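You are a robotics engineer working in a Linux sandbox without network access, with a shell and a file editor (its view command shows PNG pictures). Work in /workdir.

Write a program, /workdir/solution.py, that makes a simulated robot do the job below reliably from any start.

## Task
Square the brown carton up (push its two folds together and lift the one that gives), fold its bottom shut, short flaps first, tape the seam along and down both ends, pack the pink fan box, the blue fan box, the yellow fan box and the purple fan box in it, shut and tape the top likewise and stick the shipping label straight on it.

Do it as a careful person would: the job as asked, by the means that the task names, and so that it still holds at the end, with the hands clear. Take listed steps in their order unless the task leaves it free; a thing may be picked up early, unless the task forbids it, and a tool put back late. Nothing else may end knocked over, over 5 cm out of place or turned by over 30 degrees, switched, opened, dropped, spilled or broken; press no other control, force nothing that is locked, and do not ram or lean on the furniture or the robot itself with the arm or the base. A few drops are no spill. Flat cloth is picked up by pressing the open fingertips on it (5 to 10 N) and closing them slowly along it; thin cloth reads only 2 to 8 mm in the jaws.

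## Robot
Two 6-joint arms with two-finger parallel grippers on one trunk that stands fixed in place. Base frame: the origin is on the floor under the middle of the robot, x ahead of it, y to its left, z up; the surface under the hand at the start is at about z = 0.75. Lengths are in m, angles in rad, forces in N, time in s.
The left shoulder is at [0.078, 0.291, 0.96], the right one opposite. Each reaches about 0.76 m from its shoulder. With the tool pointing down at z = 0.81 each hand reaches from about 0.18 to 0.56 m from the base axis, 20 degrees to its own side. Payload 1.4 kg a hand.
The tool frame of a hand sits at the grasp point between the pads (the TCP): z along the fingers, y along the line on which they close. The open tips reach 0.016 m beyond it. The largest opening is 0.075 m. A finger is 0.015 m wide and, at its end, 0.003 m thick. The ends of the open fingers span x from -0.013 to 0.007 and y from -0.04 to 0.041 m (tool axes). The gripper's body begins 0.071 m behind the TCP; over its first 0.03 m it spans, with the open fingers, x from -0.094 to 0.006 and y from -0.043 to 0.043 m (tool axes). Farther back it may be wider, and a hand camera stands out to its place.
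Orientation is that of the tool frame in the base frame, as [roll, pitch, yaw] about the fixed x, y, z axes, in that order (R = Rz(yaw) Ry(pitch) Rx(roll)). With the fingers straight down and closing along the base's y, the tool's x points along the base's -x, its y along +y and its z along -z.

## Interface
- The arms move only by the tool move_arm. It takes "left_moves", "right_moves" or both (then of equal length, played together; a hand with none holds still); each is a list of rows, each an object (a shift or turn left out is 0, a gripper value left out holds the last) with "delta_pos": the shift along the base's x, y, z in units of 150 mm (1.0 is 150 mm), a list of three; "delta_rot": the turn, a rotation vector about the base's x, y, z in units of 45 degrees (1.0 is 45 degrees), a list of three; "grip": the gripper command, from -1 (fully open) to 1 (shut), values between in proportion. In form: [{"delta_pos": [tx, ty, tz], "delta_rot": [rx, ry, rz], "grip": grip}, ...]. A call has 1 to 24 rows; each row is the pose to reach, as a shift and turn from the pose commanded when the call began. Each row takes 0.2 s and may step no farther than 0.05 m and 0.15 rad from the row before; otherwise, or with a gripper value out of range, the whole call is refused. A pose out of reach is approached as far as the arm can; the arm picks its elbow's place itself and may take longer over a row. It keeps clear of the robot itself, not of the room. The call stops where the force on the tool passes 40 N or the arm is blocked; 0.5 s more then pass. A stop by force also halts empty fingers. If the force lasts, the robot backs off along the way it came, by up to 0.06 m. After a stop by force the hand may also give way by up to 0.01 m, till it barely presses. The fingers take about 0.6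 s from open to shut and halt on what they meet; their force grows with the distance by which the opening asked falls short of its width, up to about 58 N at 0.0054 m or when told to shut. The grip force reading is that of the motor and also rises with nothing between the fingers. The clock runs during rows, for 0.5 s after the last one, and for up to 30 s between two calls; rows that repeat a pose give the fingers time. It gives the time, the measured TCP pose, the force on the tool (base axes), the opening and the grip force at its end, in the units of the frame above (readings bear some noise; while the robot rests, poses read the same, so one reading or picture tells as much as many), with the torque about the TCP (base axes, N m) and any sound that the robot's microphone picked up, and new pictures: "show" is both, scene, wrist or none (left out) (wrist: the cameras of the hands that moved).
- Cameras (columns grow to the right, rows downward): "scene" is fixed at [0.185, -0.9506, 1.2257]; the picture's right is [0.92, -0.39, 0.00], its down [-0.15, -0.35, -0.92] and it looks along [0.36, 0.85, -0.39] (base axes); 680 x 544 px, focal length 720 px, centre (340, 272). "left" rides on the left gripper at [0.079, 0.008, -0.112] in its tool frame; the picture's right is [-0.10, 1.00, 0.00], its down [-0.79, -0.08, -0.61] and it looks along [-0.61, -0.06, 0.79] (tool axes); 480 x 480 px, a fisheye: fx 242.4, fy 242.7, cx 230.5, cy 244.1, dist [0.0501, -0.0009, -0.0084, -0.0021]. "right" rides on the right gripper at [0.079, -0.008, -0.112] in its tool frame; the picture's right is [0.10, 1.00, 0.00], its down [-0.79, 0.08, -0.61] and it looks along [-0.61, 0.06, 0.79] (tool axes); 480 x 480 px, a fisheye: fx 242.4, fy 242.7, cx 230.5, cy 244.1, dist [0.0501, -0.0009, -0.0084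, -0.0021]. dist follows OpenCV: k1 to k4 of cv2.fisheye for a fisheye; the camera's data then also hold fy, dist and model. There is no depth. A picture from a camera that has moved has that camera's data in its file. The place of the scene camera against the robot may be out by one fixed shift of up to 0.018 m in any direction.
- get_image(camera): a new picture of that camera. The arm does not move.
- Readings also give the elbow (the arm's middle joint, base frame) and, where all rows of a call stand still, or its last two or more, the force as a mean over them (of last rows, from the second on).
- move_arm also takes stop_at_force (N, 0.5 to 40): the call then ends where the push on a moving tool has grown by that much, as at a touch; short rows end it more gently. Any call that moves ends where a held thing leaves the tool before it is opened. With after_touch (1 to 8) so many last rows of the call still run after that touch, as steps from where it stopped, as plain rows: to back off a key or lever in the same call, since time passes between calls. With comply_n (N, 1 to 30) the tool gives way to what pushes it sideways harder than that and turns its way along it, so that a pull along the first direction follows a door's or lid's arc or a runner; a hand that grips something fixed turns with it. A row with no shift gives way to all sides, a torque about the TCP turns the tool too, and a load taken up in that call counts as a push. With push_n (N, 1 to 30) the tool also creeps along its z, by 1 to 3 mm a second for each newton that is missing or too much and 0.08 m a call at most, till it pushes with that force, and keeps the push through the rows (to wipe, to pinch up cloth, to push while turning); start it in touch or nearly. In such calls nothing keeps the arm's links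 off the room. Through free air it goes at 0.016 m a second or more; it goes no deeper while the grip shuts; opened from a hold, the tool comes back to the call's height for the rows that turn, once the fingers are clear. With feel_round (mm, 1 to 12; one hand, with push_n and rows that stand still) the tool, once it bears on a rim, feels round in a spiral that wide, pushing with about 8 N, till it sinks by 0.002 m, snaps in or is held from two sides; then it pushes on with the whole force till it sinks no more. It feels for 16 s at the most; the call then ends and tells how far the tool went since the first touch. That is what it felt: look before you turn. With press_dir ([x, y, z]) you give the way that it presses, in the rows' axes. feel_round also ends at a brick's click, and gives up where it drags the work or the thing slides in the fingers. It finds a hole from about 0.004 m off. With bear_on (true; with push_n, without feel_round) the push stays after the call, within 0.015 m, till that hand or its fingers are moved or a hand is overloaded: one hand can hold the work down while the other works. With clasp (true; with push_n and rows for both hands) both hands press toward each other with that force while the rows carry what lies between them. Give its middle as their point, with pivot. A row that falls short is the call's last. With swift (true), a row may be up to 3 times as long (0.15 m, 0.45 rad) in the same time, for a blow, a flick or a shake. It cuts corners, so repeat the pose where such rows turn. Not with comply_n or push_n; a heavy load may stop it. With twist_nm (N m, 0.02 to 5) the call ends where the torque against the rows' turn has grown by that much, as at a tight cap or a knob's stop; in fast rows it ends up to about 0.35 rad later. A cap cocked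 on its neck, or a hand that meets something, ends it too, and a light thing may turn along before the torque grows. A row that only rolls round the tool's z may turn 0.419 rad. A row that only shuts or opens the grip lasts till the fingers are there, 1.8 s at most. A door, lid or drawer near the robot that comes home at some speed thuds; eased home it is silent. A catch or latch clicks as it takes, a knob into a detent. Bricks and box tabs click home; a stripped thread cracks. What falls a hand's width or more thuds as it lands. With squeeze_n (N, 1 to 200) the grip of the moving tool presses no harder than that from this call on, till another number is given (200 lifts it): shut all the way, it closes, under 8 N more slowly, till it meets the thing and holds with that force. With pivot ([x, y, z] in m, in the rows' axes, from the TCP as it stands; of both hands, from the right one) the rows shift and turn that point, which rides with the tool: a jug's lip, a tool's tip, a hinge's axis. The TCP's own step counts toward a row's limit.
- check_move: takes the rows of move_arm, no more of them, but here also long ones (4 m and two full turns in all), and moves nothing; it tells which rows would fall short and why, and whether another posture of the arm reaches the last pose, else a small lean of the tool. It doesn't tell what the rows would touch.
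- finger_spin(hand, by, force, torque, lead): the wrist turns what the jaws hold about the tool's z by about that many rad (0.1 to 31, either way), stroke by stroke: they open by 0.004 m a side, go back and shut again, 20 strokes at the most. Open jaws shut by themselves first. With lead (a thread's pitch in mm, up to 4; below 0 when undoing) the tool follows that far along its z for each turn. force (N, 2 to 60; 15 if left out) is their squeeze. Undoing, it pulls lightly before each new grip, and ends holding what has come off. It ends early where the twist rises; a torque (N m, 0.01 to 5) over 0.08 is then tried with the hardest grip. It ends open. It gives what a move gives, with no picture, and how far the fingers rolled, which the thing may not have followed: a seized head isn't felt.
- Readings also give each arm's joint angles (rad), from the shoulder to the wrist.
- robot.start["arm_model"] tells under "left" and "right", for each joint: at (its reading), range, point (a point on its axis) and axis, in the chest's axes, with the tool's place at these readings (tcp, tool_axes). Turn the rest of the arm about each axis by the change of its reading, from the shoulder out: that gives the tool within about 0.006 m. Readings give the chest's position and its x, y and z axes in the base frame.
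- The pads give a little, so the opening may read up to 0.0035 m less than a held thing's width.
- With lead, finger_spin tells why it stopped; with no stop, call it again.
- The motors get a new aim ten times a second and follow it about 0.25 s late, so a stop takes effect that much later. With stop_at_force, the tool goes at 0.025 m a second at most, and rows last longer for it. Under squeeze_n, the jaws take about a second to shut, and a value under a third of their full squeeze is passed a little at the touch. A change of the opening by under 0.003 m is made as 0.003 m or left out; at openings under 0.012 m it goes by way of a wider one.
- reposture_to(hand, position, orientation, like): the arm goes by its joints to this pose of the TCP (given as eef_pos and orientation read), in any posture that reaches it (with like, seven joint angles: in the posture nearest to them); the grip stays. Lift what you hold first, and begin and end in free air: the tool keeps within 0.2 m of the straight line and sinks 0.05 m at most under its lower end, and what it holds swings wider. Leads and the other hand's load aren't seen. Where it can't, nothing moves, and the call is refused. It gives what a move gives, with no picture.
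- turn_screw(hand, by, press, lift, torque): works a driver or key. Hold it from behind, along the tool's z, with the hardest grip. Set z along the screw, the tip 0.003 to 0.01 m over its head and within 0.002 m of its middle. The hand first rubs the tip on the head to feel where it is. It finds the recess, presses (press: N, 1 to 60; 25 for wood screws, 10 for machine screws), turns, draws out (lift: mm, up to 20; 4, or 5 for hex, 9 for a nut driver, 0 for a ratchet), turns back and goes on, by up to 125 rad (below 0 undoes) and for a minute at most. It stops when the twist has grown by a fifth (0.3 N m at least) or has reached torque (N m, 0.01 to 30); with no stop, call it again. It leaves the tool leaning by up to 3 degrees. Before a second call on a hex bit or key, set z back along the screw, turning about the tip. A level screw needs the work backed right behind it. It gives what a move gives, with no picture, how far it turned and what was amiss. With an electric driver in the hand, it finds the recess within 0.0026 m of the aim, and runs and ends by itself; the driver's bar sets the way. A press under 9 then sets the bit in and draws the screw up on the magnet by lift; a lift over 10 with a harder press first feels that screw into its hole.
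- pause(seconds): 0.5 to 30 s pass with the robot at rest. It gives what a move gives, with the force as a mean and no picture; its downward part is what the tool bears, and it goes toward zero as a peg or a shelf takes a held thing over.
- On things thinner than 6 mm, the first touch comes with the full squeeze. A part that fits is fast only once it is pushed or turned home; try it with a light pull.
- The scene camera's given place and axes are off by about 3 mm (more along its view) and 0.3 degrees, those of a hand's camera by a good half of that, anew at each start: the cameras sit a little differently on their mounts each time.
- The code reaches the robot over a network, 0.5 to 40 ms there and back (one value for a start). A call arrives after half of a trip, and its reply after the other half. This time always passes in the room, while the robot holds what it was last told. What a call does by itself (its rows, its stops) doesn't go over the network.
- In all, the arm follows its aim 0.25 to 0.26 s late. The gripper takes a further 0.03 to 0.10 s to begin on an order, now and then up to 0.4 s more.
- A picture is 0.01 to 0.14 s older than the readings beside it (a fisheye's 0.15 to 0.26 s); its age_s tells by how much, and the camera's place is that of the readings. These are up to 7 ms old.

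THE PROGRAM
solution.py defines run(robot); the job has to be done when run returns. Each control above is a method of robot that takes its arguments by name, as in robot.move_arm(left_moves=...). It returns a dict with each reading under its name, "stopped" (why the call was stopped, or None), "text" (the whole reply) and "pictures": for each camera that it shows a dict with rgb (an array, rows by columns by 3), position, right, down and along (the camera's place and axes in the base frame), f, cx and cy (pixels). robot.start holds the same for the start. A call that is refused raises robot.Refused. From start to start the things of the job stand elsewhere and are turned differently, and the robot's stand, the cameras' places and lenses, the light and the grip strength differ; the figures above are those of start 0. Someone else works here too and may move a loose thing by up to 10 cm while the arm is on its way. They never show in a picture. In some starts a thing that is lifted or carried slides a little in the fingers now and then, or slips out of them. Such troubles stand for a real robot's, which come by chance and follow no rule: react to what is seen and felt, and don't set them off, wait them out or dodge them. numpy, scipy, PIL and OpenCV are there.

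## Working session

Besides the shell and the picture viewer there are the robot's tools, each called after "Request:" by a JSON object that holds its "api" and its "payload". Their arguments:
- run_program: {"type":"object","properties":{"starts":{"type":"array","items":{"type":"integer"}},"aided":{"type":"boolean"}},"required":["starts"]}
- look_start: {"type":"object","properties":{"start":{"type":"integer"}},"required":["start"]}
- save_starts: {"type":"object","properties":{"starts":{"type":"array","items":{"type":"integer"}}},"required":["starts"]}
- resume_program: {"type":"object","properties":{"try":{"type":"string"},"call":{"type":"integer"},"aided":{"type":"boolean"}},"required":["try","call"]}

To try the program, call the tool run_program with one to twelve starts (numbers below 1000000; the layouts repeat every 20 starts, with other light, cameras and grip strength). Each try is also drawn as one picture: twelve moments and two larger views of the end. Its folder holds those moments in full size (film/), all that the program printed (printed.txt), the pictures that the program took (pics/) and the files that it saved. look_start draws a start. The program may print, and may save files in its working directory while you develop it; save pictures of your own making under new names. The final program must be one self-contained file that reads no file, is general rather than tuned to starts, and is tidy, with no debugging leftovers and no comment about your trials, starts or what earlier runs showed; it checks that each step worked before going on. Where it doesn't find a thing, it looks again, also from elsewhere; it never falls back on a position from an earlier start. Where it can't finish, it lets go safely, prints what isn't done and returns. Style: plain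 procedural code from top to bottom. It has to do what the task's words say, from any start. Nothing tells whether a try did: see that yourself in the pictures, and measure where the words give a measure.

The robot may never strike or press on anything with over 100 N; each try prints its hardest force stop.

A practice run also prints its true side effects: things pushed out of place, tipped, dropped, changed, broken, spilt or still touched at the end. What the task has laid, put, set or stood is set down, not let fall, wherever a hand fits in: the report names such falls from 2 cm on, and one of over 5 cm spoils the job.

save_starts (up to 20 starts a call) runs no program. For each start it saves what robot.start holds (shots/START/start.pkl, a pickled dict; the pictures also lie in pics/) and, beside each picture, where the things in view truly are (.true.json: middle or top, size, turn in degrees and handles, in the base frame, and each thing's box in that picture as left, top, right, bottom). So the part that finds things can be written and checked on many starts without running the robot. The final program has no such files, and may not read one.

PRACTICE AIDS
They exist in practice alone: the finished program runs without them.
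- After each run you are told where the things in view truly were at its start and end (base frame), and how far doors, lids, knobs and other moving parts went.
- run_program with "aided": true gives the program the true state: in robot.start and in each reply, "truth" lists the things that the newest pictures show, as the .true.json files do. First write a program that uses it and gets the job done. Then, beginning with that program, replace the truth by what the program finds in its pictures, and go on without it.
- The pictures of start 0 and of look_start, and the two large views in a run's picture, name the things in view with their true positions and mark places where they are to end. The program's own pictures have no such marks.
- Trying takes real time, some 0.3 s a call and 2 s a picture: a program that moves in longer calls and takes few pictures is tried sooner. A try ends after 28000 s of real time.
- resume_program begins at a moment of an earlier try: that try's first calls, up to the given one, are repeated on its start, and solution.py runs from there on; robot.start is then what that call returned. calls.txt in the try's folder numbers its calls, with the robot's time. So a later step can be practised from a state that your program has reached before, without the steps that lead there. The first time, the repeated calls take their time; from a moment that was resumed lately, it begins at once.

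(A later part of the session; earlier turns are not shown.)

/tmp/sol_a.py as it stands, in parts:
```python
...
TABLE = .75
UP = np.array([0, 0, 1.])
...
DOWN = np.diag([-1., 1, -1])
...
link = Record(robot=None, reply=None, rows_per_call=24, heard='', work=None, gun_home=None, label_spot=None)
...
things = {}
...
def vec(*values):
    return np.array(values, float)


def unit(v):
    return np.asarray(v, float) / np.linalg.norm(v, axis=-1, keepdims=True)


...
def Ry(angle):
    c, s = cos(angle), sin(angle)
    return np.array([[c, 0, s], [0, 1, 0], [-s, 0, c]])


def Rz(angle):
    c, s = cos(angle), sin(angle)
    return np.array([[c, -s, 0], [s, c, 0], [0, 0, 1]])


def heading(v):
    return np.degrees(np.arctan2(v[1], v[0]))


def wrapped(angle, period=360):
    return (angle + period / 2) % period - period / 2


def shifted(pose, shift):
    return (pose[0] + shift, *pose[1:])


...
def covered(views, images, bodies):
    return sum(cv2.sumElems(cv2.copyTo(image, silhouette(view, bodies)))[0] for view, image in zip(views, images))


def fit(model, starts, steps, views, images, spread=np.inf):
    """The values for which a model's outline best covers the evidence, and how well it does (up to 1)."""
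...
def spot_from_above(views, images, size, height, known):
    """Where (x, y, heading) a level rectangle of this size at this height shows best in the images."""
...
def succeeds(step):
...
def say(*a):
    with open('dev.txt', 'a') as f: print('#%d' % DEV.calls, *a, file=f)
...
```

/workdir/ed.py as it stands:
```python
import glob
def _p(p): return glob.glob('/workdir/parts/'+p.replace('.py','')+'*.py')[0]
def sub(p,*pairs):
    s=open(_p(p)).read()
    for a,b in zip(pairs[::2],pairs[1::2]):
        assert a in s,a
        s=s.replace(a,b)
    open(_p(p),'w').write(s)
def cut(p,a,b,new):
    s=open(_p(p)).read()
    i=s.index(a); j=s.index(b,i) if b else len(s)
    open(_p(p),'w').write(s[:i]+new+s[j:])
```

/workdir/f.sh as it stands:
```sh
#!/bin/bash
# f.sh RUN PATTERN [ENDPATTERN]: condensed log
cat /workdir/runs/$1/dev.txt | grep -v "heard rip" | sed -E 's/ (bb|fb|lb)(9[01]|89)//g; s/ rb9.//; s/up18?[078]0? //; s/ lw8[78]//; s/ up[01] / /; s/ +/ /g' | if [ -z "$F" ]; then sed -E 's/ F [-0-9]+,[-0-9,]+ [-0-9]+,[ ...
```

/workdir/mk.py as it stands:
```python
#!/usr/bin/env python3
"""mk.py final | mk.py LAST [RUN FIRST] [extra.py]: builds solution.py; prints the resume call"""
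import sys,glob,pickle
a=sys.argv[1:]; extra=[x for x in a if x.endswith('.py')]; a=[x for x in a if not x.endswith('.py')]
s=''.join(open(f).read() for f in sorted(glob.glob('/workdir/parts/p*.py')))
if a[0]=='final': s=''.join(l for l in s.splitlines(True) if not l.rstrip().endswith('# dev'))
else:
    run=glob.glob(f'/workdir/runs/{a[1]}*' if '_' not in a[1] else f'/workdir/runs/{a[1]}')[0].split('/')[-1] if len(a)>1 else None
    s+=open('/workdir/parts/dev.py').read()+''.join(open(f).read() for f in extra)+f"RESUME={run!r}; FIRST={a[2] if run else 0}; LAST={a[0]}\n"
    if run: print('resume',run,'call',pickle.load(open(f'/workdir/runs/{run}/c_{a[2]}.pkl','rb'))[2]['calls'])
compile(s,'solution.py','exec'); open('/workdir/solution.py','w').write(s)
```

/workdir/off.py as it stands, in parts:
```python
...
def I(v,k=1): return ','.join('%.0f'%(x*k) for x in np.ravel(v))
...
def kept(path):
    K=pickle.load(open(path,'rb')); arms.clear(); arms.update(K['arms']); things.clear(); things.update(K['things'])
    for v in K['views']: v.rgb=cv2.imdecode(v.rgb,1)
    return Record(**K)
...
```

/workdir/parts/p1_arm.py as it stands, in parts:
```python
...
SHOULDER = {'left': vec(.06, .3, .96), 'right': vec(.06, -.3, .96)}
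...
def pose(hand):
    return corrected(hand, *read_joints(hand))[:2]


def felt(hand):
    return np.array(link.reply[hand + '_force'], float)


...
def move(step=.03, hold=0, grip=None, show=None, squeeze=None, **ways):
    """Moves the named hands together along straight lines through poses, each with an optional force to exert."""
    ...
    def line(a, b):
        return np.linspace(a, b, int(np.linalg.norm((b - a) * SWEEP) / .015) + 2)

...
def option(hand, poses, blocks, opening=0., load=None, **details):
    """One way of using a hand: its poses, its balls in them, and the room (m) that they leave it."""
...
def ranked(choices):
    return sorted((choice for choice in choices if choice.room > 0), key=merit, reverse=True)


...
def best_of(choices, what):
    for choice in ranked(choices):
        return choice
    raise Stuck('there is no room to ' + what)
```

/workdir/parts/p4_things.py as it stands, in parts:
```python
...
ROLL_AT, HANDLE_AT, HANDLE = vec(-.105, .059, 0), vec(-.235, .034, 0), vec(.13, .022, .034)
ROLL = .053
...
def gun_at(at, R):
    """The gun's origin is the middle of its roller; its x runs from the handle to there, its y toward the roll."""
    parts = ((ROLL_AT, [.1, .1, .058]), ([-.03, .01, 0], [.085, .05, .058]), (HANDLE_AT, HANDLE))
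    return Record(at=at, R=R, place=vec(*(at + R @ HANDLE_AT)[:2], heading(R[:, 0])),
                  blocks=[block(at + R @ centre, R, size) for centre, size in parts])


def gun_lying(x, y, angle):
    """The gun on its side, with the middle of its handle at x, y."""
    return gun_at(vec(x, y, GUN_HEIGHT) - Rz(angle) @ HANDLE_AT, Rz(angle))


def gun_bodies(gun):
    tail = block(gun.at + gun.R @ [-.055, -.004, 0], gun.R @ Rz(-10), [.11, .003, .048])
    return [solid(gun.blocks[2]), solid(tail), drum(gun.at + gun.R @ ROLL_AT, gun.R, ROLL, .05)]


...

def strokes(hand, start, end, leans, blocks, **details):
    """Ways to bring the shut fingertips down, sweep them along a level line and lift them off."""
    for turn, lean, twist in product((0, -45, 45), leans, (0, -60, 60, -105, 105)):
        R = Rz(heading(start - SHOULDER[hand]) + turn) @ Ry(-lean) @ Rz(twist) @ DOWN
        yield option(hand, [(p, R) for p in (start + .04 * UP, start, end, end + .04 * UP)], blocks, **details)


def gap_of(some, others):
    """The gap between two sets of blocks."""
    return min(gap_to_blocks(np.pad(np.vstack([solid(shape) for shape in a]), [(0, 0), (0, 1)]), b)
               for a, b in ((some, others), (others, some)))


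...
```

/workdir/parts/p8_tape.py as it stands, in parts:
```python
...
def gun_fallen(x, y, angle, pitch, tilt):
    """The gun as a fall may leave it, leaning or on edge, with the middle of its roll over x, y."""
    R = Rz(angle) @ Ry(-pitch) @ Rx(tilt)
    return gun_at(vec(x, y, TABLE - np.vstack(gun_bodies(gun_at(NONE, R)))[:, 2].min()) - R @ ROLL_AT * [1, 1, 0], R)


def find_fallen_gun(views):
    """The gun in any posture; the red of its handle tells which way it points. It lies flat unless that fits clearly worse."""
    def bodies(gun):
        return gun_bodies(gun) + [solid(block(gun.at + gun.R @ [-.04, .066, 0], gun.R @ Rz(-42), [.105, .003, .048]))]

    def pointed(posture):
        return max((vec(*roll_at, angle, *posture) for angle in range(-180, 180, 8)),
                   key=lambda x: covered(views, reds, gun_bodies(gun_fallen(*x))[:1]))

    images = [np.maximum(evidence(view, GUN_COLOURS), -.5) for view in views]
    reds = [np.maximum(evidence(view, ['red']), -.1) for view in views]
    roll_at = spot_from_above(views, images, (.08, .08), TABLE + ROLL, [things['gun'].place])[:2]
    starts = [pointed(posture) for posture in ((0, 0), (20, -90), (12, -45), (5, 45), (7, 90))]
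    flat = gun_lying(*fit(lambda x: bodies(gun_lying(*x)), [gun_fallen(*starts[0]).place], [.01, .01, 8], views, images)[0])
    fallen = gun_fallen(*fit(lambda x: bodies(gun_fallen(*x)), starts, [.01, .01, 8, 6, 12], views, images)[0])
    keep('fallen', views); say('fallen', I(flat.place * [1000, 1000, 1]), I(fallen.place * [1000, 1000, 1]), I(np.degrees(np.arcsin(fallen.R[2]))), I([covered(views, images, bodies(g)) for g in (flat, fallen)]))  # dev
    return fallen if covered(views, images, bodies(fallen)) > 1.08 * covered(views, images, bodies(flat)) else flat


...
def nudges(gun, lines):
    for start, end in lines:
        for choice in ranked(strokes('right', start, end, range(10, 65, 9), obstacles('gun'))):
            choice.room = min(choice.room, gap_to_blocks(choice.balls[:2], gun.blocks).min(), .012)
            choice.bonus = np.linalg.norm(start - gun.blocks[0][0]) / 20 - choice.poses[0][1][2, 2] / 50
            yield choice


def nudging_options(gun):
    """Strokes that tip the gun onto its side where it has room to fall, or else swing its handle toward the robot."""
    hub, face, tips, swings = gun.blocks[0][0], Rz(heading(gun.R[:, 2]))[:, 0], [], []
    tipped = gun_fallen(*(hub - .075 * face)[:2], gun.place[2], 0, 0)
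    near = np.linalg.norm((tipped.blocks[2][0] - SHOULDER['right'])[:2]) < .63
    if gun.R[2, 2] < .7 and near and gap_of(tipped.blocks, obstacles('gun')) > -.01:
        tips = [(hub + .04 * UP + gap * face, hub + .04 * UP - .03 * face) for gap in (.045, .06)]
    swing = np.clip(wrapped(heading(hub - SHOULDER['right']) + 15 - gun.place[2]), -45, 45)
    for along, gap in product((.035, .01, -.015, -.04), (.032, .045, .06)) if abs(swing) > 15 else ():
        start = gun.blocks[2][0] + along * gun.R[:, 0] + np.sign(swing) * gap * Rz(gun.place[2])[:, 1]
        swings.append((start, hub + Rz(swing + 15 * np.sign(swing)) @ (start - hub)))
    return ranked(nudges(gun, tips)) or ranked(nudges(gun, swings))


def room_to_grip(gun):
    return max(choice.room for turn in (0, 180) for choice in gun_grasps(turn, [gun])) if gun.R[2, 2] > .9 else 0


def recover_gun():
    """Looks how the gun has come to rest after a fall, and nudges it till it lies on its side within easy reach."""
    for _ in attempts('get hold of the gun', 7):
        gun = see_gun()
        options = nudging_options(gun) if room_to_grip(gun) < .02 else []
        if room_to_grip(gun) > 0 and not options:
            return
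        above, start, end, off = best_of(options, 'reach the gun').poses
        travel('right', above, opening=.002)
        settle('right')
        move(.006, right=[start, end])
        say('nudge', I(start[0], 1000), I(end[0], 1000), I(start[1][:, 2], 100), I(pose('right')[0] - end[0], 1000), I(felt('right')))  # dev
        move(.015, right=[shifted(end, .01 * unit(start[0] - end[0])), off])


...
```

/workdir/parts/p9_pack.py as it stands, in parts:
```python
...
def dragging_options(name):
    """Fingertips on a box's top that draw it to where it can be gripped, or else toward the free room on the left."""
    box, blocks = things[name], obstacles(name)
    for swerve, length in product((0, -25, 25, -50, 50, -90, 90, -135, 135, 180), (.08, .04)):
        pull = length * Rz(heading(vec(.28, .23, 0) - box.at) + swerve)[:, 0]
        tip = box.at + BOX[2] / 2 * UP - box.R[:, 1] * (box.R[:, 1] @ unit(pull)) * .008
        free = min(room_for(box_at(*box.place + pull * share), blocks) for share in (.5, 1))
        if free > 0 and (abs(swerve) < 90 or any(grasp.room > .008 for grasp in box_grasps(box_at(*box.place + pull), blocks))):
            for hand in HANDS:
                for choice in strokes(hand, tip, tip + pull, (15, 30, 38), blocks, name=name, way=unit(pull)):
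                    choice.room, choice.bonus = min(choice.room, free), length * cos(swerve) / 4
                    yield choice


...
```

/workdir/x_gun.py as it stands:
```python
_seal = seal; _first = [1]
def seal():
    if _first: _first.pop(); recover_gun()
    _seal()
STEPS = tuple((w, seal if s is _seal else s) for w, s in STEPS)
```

View /workdir/pics/a.png

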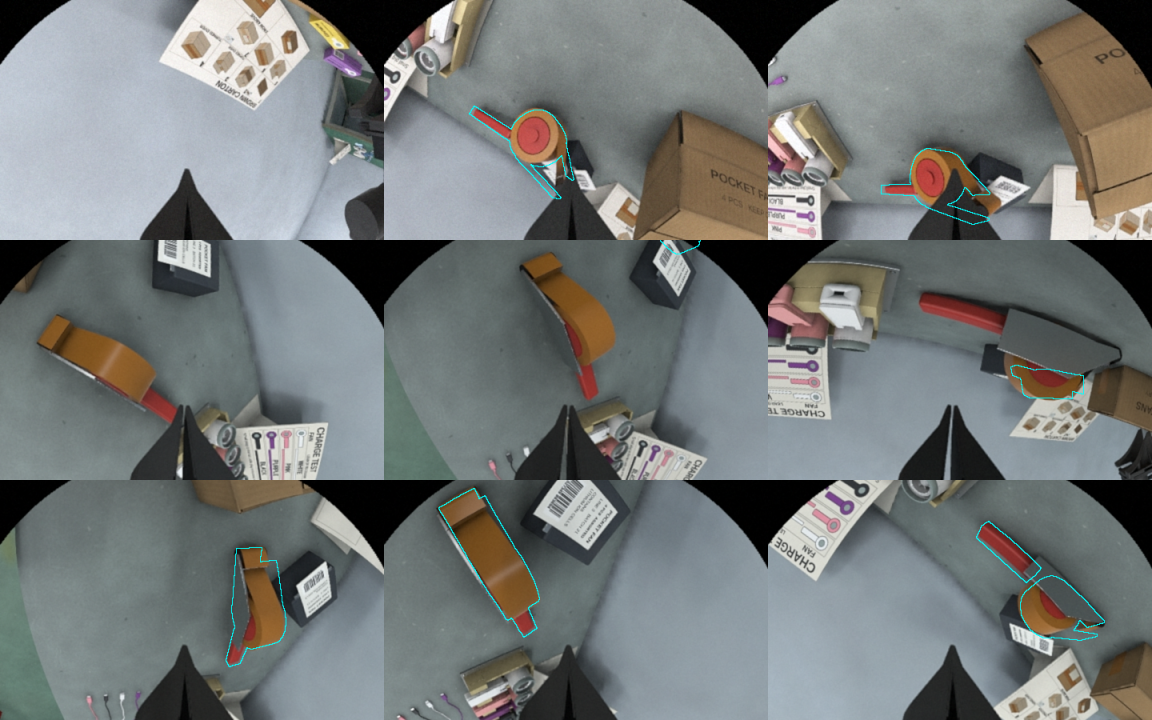

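```bash
cd /workdir; python3 - <<'E'
from ed import *
sub('p8','''    def pointed(posture):
        return max((vec(*roll_at, angle, *posture) for angle in range(-180, 180, 8)),
                   key=lambda x: covered(views, reds, gun_bodies(gun_fallen(*x))[:1]))
''','''    def starts(*postures):
        return [max((vec(*hub[:2], angle, *posture) for angle in range(-180, 180, 8)),
                    key=lambda x: covered(views, reds, gun_bodies(gun_fallen(*x))[:1])) for hub, posture in product(hubs, postures)]
''','''    roll_at = spot_from_above(views, images, (.08, .08), TABLE + ROLL, [things['gun'].place])[:2]
    starts = [pointed(posture) for posture in ((0, 0), (20, -90), (12, -45), (5, 45), (7, 90))]
    flat = gun_lying(*fit(lambda x: bodies(gun_lying(*x)), [gun_fallen(*starts[0]).place], [.01, .01, 8], views, images)[0])
    fallen = gun_fallen(*fit(lambda x: bodies(gun_fallen(*x)), starts, [.01, .01, 8, 6, 12], views, images)[0])
''','''    hubs = things['gun'].blocks[0][0], spot_from_above(views, images, (.08, .08), TABLE + ROLL, [things['gun'].place])
    flat = gun_lying(*fit(lambda x: bodies(gun_lying(*x)), [gun_fallen(*x).place for x in starts((0, 0))],
                          [.01, .01, 8], views, images)[0])
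    fallen = gun_fallen(*fit(lambda x: bodies(gun_fallen(*x)), starts((20, -90), (12, -45), (5, 45), (7, 90)),
                             [.01, .01, 8, 6, 12], views, images)[0])
''','> 1.08 * covered','> 1.1 * covered')
E
cat > e7.py <<'E'
from off import *
for f in ['077_start200/k0673_fallen','077_start200/k0647_fallen','066_start110/k0419_gun','072_start169/k0235_gun','076_start225/k0221_fallen','073_start185/k0760_gun']:
    K=kept(f'runs/{f}.pkl'); link.work=vec(.4,-.16,38)
    if '0673' in f: things['gun']=find_fallen_gun(K.views[:2])
    print(f); g=things['gun']=find_fallen_gun(K.views)
    for i in range(5):
        r=room_to_grip(g); o=nudging_options(g) if r<.02 else []
        if r>0 and not o: print('  graspable',I(g.place*[1000,1000,1]),I(r,1000)); break
        if not o: print('  none'); break
        c=o[0]; hub=g.blocks[0][0]; print('  ',len(o),I(c.poses[1][0],1000),I(c.poses[2][0],1000),I(c.poses[0][1][:,2],100),I(c.room,1000))
        if c.poses[1][0][2]>.82: h=g.place[2]; p=hub+.075*unit(c.poses[2][0]-c.poses[1][0]); g=gun_lying(*(p+Rz(h)@(HANDLE_AT-ROLL_AT))[:2],h)
        else: s=wrapped(heading(c.poses[2][0]-hub)-heading(c.poses[1][0]-hub)); s-=15*np.sign(s); g=gun_at(hub+Rz(s)@(g.at-hub),Rz(s)@g.R)
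        things['gun']=g
E
python3 e7.py; ./mk.py 12 074_start200 12 x_gun.py
```

```text
fallen 498,-589,102 504,-613,112 8,81,4 5770,11611
077_start200/k0673_fallen
fallen 497,-623,90 504,-613,112 7,82,4 3996,12959
   126 511,-476,852 427,-509,852 16,-6,-98 12
   475 528,-651,779 348,-711,779 26,-20,-95 12
   509 383,-709,779 225,-615,779 -2,-17,-98 12
  graspable 274,-597,22 83
077_start200/k0647_fallen
fallen 605,-586,89 614,-585,111 7,82,1 3850,10424
   60 624,-446,851 540,-478,851 32,-8,-95 12
   152 625,-628,779 446,-671,779 52,-30,-80 11
   336 507,-685,779 338,-598,779 36,-31,-88 12
  graspable 386,-565,21 80
066_start110/k0419_gun
fallen 484,-606,46 488,-588,68 20,-63,18 3666,4216
   37 547,-601,790 418,-549,790 14,-59,-80 11
   337 395,-579,774 352,-458,774 2,-17,-98 12
   113 526,-404,848 529,-494,848 17,-4,-98 12
  graspable 399,-554,-4 11
072_start169/k0235_gun
fallen 747,-569,112 718,-547,123 19,-56,27 7059,7960
  none
076_start225/k0221_fallen
fallen 563,-582,48 564,-582,48 2,-3,87 19508,19712
   215 581,-652,779 447,-517,779 39,-26,-88 12
  graspable 503,-500,3 58
073_start185/k0760_gun
fallen 537,-722,48 537,-721,47 -2,-0,88 10032,10157
   10 605,-737,779 495,-672,779 64,-51,-57 5
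  graspable 477,-640,3 38
resume 074_start200 call 641
```

Request:
{"api": "resume_program", "payload": {"try": "074_start200", "call": 641, "aided": true}}

```text
start 200: the program ran to its end; ended at 1918 s after 280 calls; force stops 0; side effects: none; picture: runs/078_start200/film.png
truly, at the start (base frame, m): brown carton middle [0.32, -0.072, 0.752], turned -89.0 degrees; pink fan box middle [0.319, 0.108, 0.77], turned -3.0 degrees; brown carton inside top [0.275, -0.072, 0.838], turned -89.0 degrees; blue fan box middle [0.286, 0.208, 0.77], turned -5.0 degrees; yellow fan box middle [0.575, 0.018, 0.77], turned 71.0 degrees; purple fan box middle [0.529, 0.16, 0.77], turned 161.0 degrees; shipping label middle [0.677, -0.366, 0.825], turned -119.0 degrees; brown carton back wall middle [0.321, -0.242, 0.762], turned to 178.0 degrees (shut 90.0, open 0.0); brown carton left wall middle [0.319, -0.037, 0.759], turned to 2.0 degrees (shut 90.0, open 0.0); brown carton front bottom flap middle [0.226, -0.073, 0.752], turned to 0.0 degrees (shut 90.0, open 0.0); brown carton left bottom flap middle [0.229, -0.038, 0.759], turned to 0.0 degrees (shut 90.0, open 0.0); brown carton back bottom flap middle [0.228, -0.243, 0.762], turned to 0.0 degrees (shut 90.0, open 0.0); brown carton front top flap middle [0.413, -0.071, 0.752], turned to 0.0 degrees (shut 90.0, open 0.0); brown carton left top flap middle [0.409, -0.036, 0.759], turned to 0.0 degrees (shut 90.0, open 0.0); brown carton back top flap middle [0.415, -0.241, 0.762], turned to 0.0 degrees (shut 90.0, open 0.0); brown carton right wall middle [0.322, -0.277, 0.755], turned to 2.0 degrees (shut 90.0, open 0.0)
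truly, at the end (base frame, m): brown carton middle [0.354, -0.192, 0.802], turned 122.0 degrees; purple fan box middle [0.443, -0.18, 0.817], turned 32.0 degrees; shipping label middle [0.677, -0.366, 0.825], turned -119.0 degrees; red tape gun middle [0.33, -0.634, 0.796], turned -46.0 degrees; brown carton right top flap middle [0.386, -0.076, 0.849], turned to 90.2 degrees (shut 90.0, open 0.0); brown carton right wall middle [0.361, -0.04, 0.802], turned to 87.7 degrees (shut 90.0, open 0.0); brown carton back top flap middle [0.468, -0.113, 0.879], turned to 53.4 degrees (shut 90.0, open 0.0); brown carton front top flap middle [0.381, -0.176, 0.883], turned to 46.8 degrees (shut 90.0, open 0.0); brown carton left wall middle [0.49, -0.247, 0.802], turned to 87.7 degrees (shut 90.0, open 0.0); small purple plug middle [0.405, -0.764, 0.754], turned 3.0 degrees; brown carton left top flap middle [0.466, -0.211, 0.85], turned to 88.8 degrees (shut 90.0, open 0.0); brown carton back wall middle [0.498, -0.095, 0.802], turned to 92.3 degrees (shut 90.0, open 0.0); small pink plug middle [0.275, -0.764, 0.754], turned 0.0 degrees; white test fan middle [0.548, -0.76, 0.804], turned -180.0 degrees; label feeder middle [0.7, -0.379, 0.787], turned -119.0 degrees; brown carton front bottom flap middle [0.391, -0.17, 0.752], turned to 90.0 degrees (shut 90.0, open 0.0)
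truly, parts that move: brown carton back wall turns from 90 (shut) to 0 (open) degrees: 178 at the start, 92.3 to 178 on the way, 92.3 at the end; brown carton left wall turns from 90 (shut) to 0 (open) degrees: 2 at the start, 2 to 87.7 on the way, 87.7 at the end; brown carton front bottom flap turns from 90 (shut) to 0 (open) degrees: 0 at the start, 0 to 90 on the way, 90 at the end; brown carton left bottom flap turns from 90 (shut) to 0 (open) degrees: 0 at the start, 0 to 89.7 on the way, 89.7 at the end; brown carton back bottom flap turns from 90 (shut) to 0 (open) degrees: 0 at the start, 0 to 0 on the way, 0 at the end; brown carton front top flap turns from 90 (shut) to 0 (open) degrees: 0 at the start, 0 to 90.3 on the way, 46.8 at the end; brown carton left top flap turns from 90 (shut) to 0 (open) degrees: 0 at the start, 0 to 90 on the way, 88.8 at the end; brown carton back top flap turns from 90 (shut) to 0 (open) degrees: 0 at the start, 0 to 90.3 on the way, 53.4 at the end
Trouble: failed to get hold of the gun
Trouble: there is no room to reach the gun
Trouble: there is no room to reach the gun
```

```bash
cd /workdir; W=150 ./f.sh 078_start200 "==" | grep -v "^#[0-9]* -\?1[0-9][0-9]," | grep -v "^#[0-9]* [0-3] [0-9]* d"
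```

```text
#641 == 12 seal t=1315
#643 fallen 581,-623,60 680,-539,137 8,60,29 1404,3261
#645 fallen 614,-609,88 618,-585,112 7,77,11 2997,6892
#647 fallen 608,-591,78 615,-586,111 7,79,9 5003,8390
#653 nudge 624,-449,853 539,-479,853 31,-8,-95 5,-0,-1 4,-0,0
#656 fallen 561,-551,122 590,-594,130 8,82,-1 2612,4767
#658 fallen 581,-582,116 591,-594,129 7,82,3 4403,8716
#660 fallen 581,-580,119 589,-594,129 7,83,0 6392,11428
#665 nudge 556,-459,851 486,-516,851 8,-15,-98 7,4,6 3,-1,0
#668 fallen 591,-612,144 576,-608,145 9,77,-9 2223,3590
#670 fallen 578,-604,142 575,-608,146 7,83,-0 3997,8196
#672 fallen 575,-603,142 577,-609,146 8,82,2 4326,11100
#677 nudge 506,-491,852 455,-565,852 16,-7,-98 2,1,-0 -4,2,-0
#680 fallen 578,-632,165 562,-632,166 8,73,-14 3027,3846
#682 fallen 574,-630,163 561,-634,165 7,83,-0 4648,8143
#684 fallen 561,-627,161 563,-633,165 7,83,1 6910,13741
#689 nudge 458,-543,851 433,-629,851 15,-9,-98 1,1,1 -1,1,-1
#692 fallen 563,-652,-179 583,-655,-177 7,82,-4 1719,3150
#694 fallen 565,-652,177 584,-656,-178 7,82,-2 3054,7234
#696 fallen 569,-650,180 559,-655,-177 7,82,-3 9205,14956
#699 nudge 601,-698,765 551,-534,765 58,-43,-69 11,-12,13 1,-1,1
#702 fallen 534,-511,-138 519,-541,-152 8,77,-10 6216,8467
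#704 fallen 524,-535,-153 525,-540,-151 7,80,-7 9807,13296
#706 fallen 521,-536,-153 525,-540,-151 7,81,-6 15769,19995
#710 nudge 384,-546,852 429,-624,852 14,-10,-98 -1,4,4 -2,3,0
#713 fallen 536,-549,-136 534,-559,-134 8,79,-8 5114,6035
#715 fallen 533,-550,-134 534,-557,-134 8,80,-7 10292,12158
#717 fallen 527,-553,-126 535,-556,-134 7,81,-5 15987,18173
#723 nudge 589,-587,769 467,-493,769 29,-16,-95 7,-6,8 2,-1,0
#724 TROUBLE failed to get hold of the gun seal:2487 recover_gun:1829
#740 seen 404,-167,803 y40 s93 54,90,49,90 0.96 C 412,-160,802 y-140/0 bt53 ft47 lt89 rt90
#742 fallen 447,-500,-115 451,-495,-113 12,76,-8 3338,4169
#744 fallen 445,-500,-113 449,-501,-111 7,81,-5 7310,8943
#746 fallen 449,-499,-114 451,-500,-111 7,82,-5 10598,13471
#755 seen 404,-168,803 y39 s93 54,90,48,90 0.96 C 412,-160,802 y-140/0 bt53 ft47 lt89 rt90
#755 fold left (0.02, (25, 8), (-30, -36), -90) 51
#755 fold right (0.01, (42, 42), (-30, -30), 150) 49
#777 spread d11,9,-2 d-0,-3,1 C 419,-152,802 y-144/0 bt90 ft90 lt90 rt90
#778 straddle d9,8,2 d0,-4,1 C 419,-152,802 y-144/0 bt90 ft90 lt90 rt90
#779 alone d6,8,1 d1,1,-4 C 419,-152,802 y-144/0 bt90 ft90 lt90 rt90
#787 seen 412,-160,803 y36 s93 90,90,90,90 0.97 C 419,-152,802 y-144/0 bt90 ft90 lt90 rt90
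#789 fallen 441,-507,-105 448,-501,-111 7,81,-6 5856,6252
#791 fallen 442,-493,-104 449,-502,-113 7,80,-6 13901,16034
#793 fallen 445,-501,-108 452,-501,-113 7,82,-3 17660,20860
#799 nudge 346,-593,851 429,-628,851 12,-12,-98 -7,2,1 -3,2,1
#802 fallen 469,-508,-102 467,-501,-98 4,83,-6 3701,4490
#804 fallen 466,-508,-101 471,-505,-99 7,81,-5 8776,10166
#806 fallen 463,-509,-93 470,-507,-99 7,81,-6 13601,16288
#812 nudge 535,-477,766 359,-478,766 16,-6,-98 10,0,9 2,0,2
#815 fallen 371,-567,103 356,-519,-74 7,83,2 2577,4158
#817 fallen 357,-532,-75 354,-519,-71 6,84,-0 6970,9680
#819 fallen 352,-524,-69 355,-519,-72 7,82,-3 12373,17128
#824 nudge 400,-463,765 250,-536,765 16,-8,-98 4,-1,-2 1,-0,-1
#827 fallen 262,-583,-57 255,-576,-46 7,83,2 3754,5286
#829 fallen 260,-580,-57 255,-577,-48 7,82,4 6965,10234
#831 fallen 261,-582,-60 256,-578,-49 7,82,5 6571,10080
#831 TROUBLE there is no room to reach the gun seal:2488 seal:1991 take_gun:1871 ready_gun:1846 recover_gun:1834
#847 seen 411,-160,803 y35 s93 54,90,50,90 0.95 C 419,-152,802 y-144/0 bt53 ft47 lt89 rt90
#849 fallen 259,-584,-69 254,-578,-52 7,71,17 1742,2900
#851 fallen 258,-578,-57 256,-578,-51 7,79,8 4276,7169
#853 fallen 260,-581,-62 255,-578,-52 7,75,13 5355,9199
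#861 seen 411,-160,803 y35 s93 54,90,50,90 0.96 C 419,-152,802 y-144/0 bt53 ft47 lt89 rt90
#861 fold left (0.02, (25, 8), (-30, -36), -90) 38
#861 fold right (0.01, (42, 42), (-30, -30), 150) 68
#882 spread d12,6,-2 d-4,-2,1 C 426,-144,802 y-148/0 bt90 ft90 lt90 rt90
#883 straddle d9,3,3 d-3,-2,1 C 426,-144,802 y-148/0 bt90 ft90 lt90 rt90
#884 alone d9,3,3 d-1,3,-7 C 426,-144,802 y-148/0 bt90 ft90 lt90 rt90
#893 seen 418,-152,803 y31 s93 90,90,90,90 0.97 C 426,-144,802 y-148/0 bt90 ft90 lt90 rt90
#895 fallen 260,-586,-68 255,-578,-52 7,70,18 1668,2834
#897 fallen 259,-580,-57 256,-578,-50 7,80,7 4311,7223
#899 fallen 258,-578,-60 257,-578,-51 7,76,12 5323,9218
#899 TROUBLE there is no room to reach the gun seal:2488 seal:1991 take_gun:1871 ready_gun:1846 recover_gun:1834
#915 seen 418,-151,803 y31 s93 107,90,48,90 0.96 C 426,-144,802 y-148/0 bt53 ft47 lt89 rt90
#917 fallen 261,-583,-69 256,-578,-54 7,71,18 1656,2765
#919 fallen 259,-580,-57 255,-578,-51 7,79,8 4098,6984
#921 fallen 258,-579,-63 255,-577,-51 7,75,13 5300,9096
#921 FAIL
#921 END t=1918
```

```bash
cd /workdir; python3 - <<'E'
from ed import *
cut('p4','def strokes','def gap_of','''def strokes(hand, line, leans, blocks, **details):
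    """Ways to bring the shut fingertips down, sweep them along a line of points and lift them off."""
    for turn, lean, twist in product((0, -45, 45), leans, (0, -60, 60, -105, 105)):
        R = Rz(heading(line[0] - SHOULDER[hand]) + turn) @ Ry(-lean) @ Rz(twist) @ DOWN
        yield option(hand, [(p, R) for p in (line[0] + .04 * UP, *line, line[-1] + .04 * UP)], blocks, **details)


''')
sub('p9','strokes(hand, tip, tip + pull,','strokes(hand, (tip, tip + pull),')
sub('p8','''    for start, end in lines:
        for choice in ranked(strokes('right', start, end, range''','''    for line in lines:
        for choice in ranked(strokes('right', line, range''','np.linalg.norm(start - gun.blocks[0][0]) / 20','np.linalg.norm(line[0] - gun.blocks[0][0]) / 20',
'''        tips = [(hub + .04 * UP + gap * face, hub + .04 * UP - .03 * face) for gap in (.045, .06)]
''','''        tips = [[hub + out * face + up * UP for out, up in ((gap, .026), (.028, .028), (-.005, .049), (-.07, .046))]
                for gap in (.045, .06)]
''','''        above, start, end, off = best_of(options, 'reach the gun').poses
''','''        above, *line, off = best_of(options, 'reach the gun').poses
''','''        move(.006, right=[start, end])
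        say('nudge', I(start[0], 1000), I(end[0], 1000), I(start[1][:, 2], 100), I(pose('right')[0] - end[0], 1000), I(felt('right')))  # dev
        move(.015, right=[shifted(end, .01 * unit(start[0] - end[0])), off])
''','''        move(.006, right=line)
        say('nudge', I(line[0][0], 1000), I(line[-1][0], 1000), I(off[1][:, 2], 100), I(pose('right')[0] - line[-1][0], 1000), I(felt('right')))  # dev
        move(.015, right=[shifted(line[-1], .01 * unit(line[0][0] - line[-1][0])), off])
''')
E
cat > x_gun2.py <<'E'
def seal():
    succeeds(recover_gun)
STEPS = tuple((w, seal if s.__name__ == 'seal' else s) for w, s in STEPS)
E
./mk.py 12 074_start200 12 x_gun2.py
```

```text
resume 074_start200 call 641
```

Request:
{"api": "resume_program", "payload": {"try": "074_start200", "call": 641, "aided": true}}

```text
start 200: the program ran to its end; ended at 1499 s after 70 calls; force stops 0; side effects: ec carton back top is still touched; ec carton front top is still touched; picture: runs/079_start200/film.png
truly, at the start (base frame, m): brown carton middle [0.32, -0.072, 0.752], turned -89.0 degrees; pink fan box middle [0.319, 0.108, 0.77], turned -3.0 degrees; brown carton inside top [0.275, -0.072, 0.838], turned -89.0 degrees; blue fan box middle [0.286, 0.208, 0.77], turned -5.0 degrees; yellow fan box middle [0.575, 0.018, 0.77], turned 71.0 degrees; purple fan box middle [0.529, 0.16, 0.77], turned 161.0 degrees; shipping label middle [0.677, -0.366, 0.825], turned -119.0 degrees; brown carton back wall middle [0.321, -0.242, 0.762], turned to 178.0 degrees (shut 90.0, open 0.0); brown carton left wall middle [0.319, -0.037, 0.759], turned to 2.0 degrees (shut 90.0, open 0.0); brown carton front bottom flap middle [0.226, -0.073, 0.752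], turned to 0.0 degrees (shut 90.0, open 0.0); brown carton left bottom flap middle [0.229, -0.038, 0.759], turned to 0.0 degrees (shut 90.0, open 0.0); brown carton back bottom flap middle [0.228, -0.243, 0.762], turned to 0.0 degrees (shut 90.0, open 0.0); brown carton front top flap middle [0.413, -0.071, 0.752], turned to 0.0 degrees (shut 90.0, open 0.0); brown carton left top flap middle [0.409, -0.036, 0.759], turned to 0.0 degrees (shut 90.0, open 0.0); brown carton back top flap middle [0.415, -0.241, 0.762], turned to 0.0 degrees (shut 90.0, open 0.0); brown carton right wall middle [0.322, -0.277, 0.755], turned to 2.0 degrees (shut 90.0, open 0.0)
truly, at the end (base frame, m): brown carton middle [0.348, -0.218, 0.802], turned 130.0 degrees; shipping label middle [0.677, -0.366, 0.825], turned -119.0 degrees; brown carton right top flap middle [0.363, -0.099, 0.849], turned to 90.2 degrees (shut 90.0, open 0.0); brown carton back top flap middle [0.443, -0.129, 0.854], turned to 89.2 degrees (shut 90.0, open 0.0); brown carton front top flap middle [0.381, -0.19, 0.853], turned to 90.3 degrees (shut 90.0, open 0.0); brown carton right wall middle [0.334, -0.067, 0.802], turned to 87.7 degrees (shut 90.0, open 0.0); brown carton back wall middle [0.476, -0.101, 0.802], turned to 92.3 degrees (shut 90.0, open 0.0); brown carton left top flap middle [0.462, -0.221, 0.849], turned to 90.0 degrees (shut 90.0, open 0.0); brown carton front bottom flap middle [0.381, -0.19, 0.752], turned to 90.0 degrees (shut 90.0, open 0.0); brown carton left wall middle [0.491, -0.253, 0.802], turned to 87.7 degrees (shut 90.0, open 0.0); label feeder middle [0.7, -0.379, 0.787], turned -119.0 degrees; red tape gun middle [0.472, -0.505, 0.779], turned -105.0 degrees; carton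 leaflet middle [0.734, -0.039, 0.883], turned -89.0 degrees
truly, parts that move: brown carton back wall turns from 90 (shut) to 0 (open) degrees: 178 at the start, 92.3 to 178 on the way, 92.3 at the end; brown carton left wall turns from 90 (shut) to 0 (open) degrees: 2 at the start, 2 to 87.7 on the way, 87.7 at the end; brown carton front bottom flap turns from 90 (shut) to 0 (open) degrees: 0 at the start, 0 to 90 on the way, 90 at the end; brown carton left bottom flap turns from 90 (shut) to 0 (open) degrees: 0 at the start, 0 to 0 on the way, 0 at the end; brown carton back bottom flap turns from 90 (shut) to 0 (open) degrees: 0 at the start, 0 to 0 on the way, 0 at the end; brown carton front top flap turns from 90 (shut) to 0 (open) degrees: 0 at the start, 0 to 90.3 on the way, 90.3 at the end; brown carton left top flap turns from 90 (shut) to 0 (open) degrees: 0 at the start, 0 to 90 on the way, 90 at the end; brown carton back top flap turns from 90 (shut) to 0 (open) degrees: 0 at the start, 0 to 89.2 on the way, 89.2 at the end
```

```bash
cd /workdir; W=150 ./f.sh 079_start200 "=="
```

```text
#641 == 12 seal t=1315
#643 fallen 587,-624,62 669,-553,130 7,63,26 1395,3266
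#645 fallen 627,-598,105 617,-584,112 7,81,5 2506,7335
#647 fallen 604,-594,82 616,-585,112 7,82,4 3578,8827
#654 nudge 624,-447,838 503,-494,858 32,-8,-95 3,-3,-1 3,-1,0
#657 fallen 549,-573,135 576,-599,141 8,82,-2 3417,6590
#659 fallen 576,-596,136 578,-598,141 7,83,-0 4655,10256
#661 fallen 578,-598,135 579,-599,141 7,83,-0 7438,13908
#666 nudge 519,-473,837 437,-575,857 16,-6,-98 0,1,-5 0,-1,-1
#669 fallen 557,-645,156 553,-640,156 3,10,79 4726,5184
#671 fallen 556,-645,156 558,-642,158 3,1,87 10976,11249
#673 fallen 559,-640,158 561,-641,158 2,1,87 16316,16552
#678 nudge 527,-692,779 545,-568,779 36,-30,-88 0,-16,6 0,-3,2
#681 fallen 569,-557,-177 568,-559,-179 4,11,78 4234,4637
#683 fallen 573,-559,-177 572,-558,-177 3,3,85 8489,8614
#685 fallen 571,-555,-175 568,-558,-177 2,7,83 14892,15084
#691 nudge 566,-616,779 526,-497,779 28,-17,-95 8,-14,15 0,-2,2
#694 fallen 545,-484,-153 543,-484,-154 2,14,76 5234,5691
#696 fallen 545,-482,-152 546,-483,-152 1,2,88 9591,9734
#698 fallen 545,-482,-152 545,-484,-154 3,10,79 15941,16226
#704 nudge 608,-516,779 483,-396,779 30,-12,-95 17,-10,14 2,-1,2
#707 fallen 466,-423,-103 470,-423,-104 2,-1,88 8006,8092
#709 fallen 466,-422,-103 468,-423,-103 0,0,89 14125,14360
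#711 fallen 468,-422,-104 469,-423,-103 0,0,90 17099,17366
#711 END t=1499
```

```bash
cd /workdir; cat mk.py; wc -l parts/*.py; grep -n "def " parts/p8*.py
```

```text
#!/usr/bin/env python3
"""mk.py final | mk.py LAST [RUN FIRST] [extra.py]: builds solution.py; prints the resume call"""
import sys,glob,pickle
a=sys.argv[1:]; extra=[x for x in a if x.endswith('.py')]; a=[x for x in a if not x.endswith('.py')]
s=''.join(open(f).read() for f in sorted(glob.glob('/workdir/parts/p*.py')))
if a[0]=='final': s=''.join(l for l in s.splitlines(True) if not l.rstrip().endswith('# dev'))
else:
    run=glob.glob(f'/workdir/runs/{a[1]}*' if '_' not in a[1] else f'/workdir/runs/{a[1]}')[0].split('/')[-1] if len(a)>1 else None
    s+=open('/workdir/parts/dev.py').read()+''.join(open(f).read() for f in extra)+f"RESUME={run!r}; FIRST={a[2] if run else 0}; LAST={a[0]}\n"
    if run: print('resume',run,'call',pickle.load(open(f'/workdir/runs/{run}/c_{a[2]}.pkl','rb'))[2]['calls'])
compile(s,'solution.py','exec'); open('/workdir/solution.py','w').write(s)
    64 parts/dev.py
    97 parts/p0_head.py
   444 parts/p1_arm.py
   145 parts/p2_cam.py
   189 parts/p3_see.py
   342 parts/p4_things.py
   177 parts/p5_carton.py
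   147 parts/p6_clasp.py
   172 parts/p7_flaps.py
   297 parts/p8_tape.py
   237 parts/p9_pack.py
   106 parts/pa_label.py
    68 parts/pz_run.py
  2485 total
11:def gun_load(lean, turn, tilt=0):
17:def gun_over(carton, y, z, slope, x=0.):
28:def gun_grasps(turn, spots):
37:def parking_spot(gun, places, turns):
50:def move_gun(spot):
54:def gun_fallen(x, y, angle, pitch, tilt):
60:def find_fallen_gun(views):
62:    def bodies(gun):
65:    def starts(*postures):
80:def see_gun():
88:def nudges(gun, lines):
96:def nudging_options(gun):
111:def room_to_grip(gun):
115:def recover_gun():
130:def ready_gun():
141:def lean_on_gun(expected):
146:    def roll_face(x):
156:def take_gun():
169:def gun_hand(*place):
173:def roll(*steps, pace=.008):
183:def roll_on_end(side, slope, start, stop):
197:def holding_options():
214:def steady_carton():
225:def tape_seam():
241:def lay_gun_down():
248:def taped(views, points):
253:def check_tape():
255:    def strip(ys, depths):
272:def seal():
285:def put_gun_back():
```

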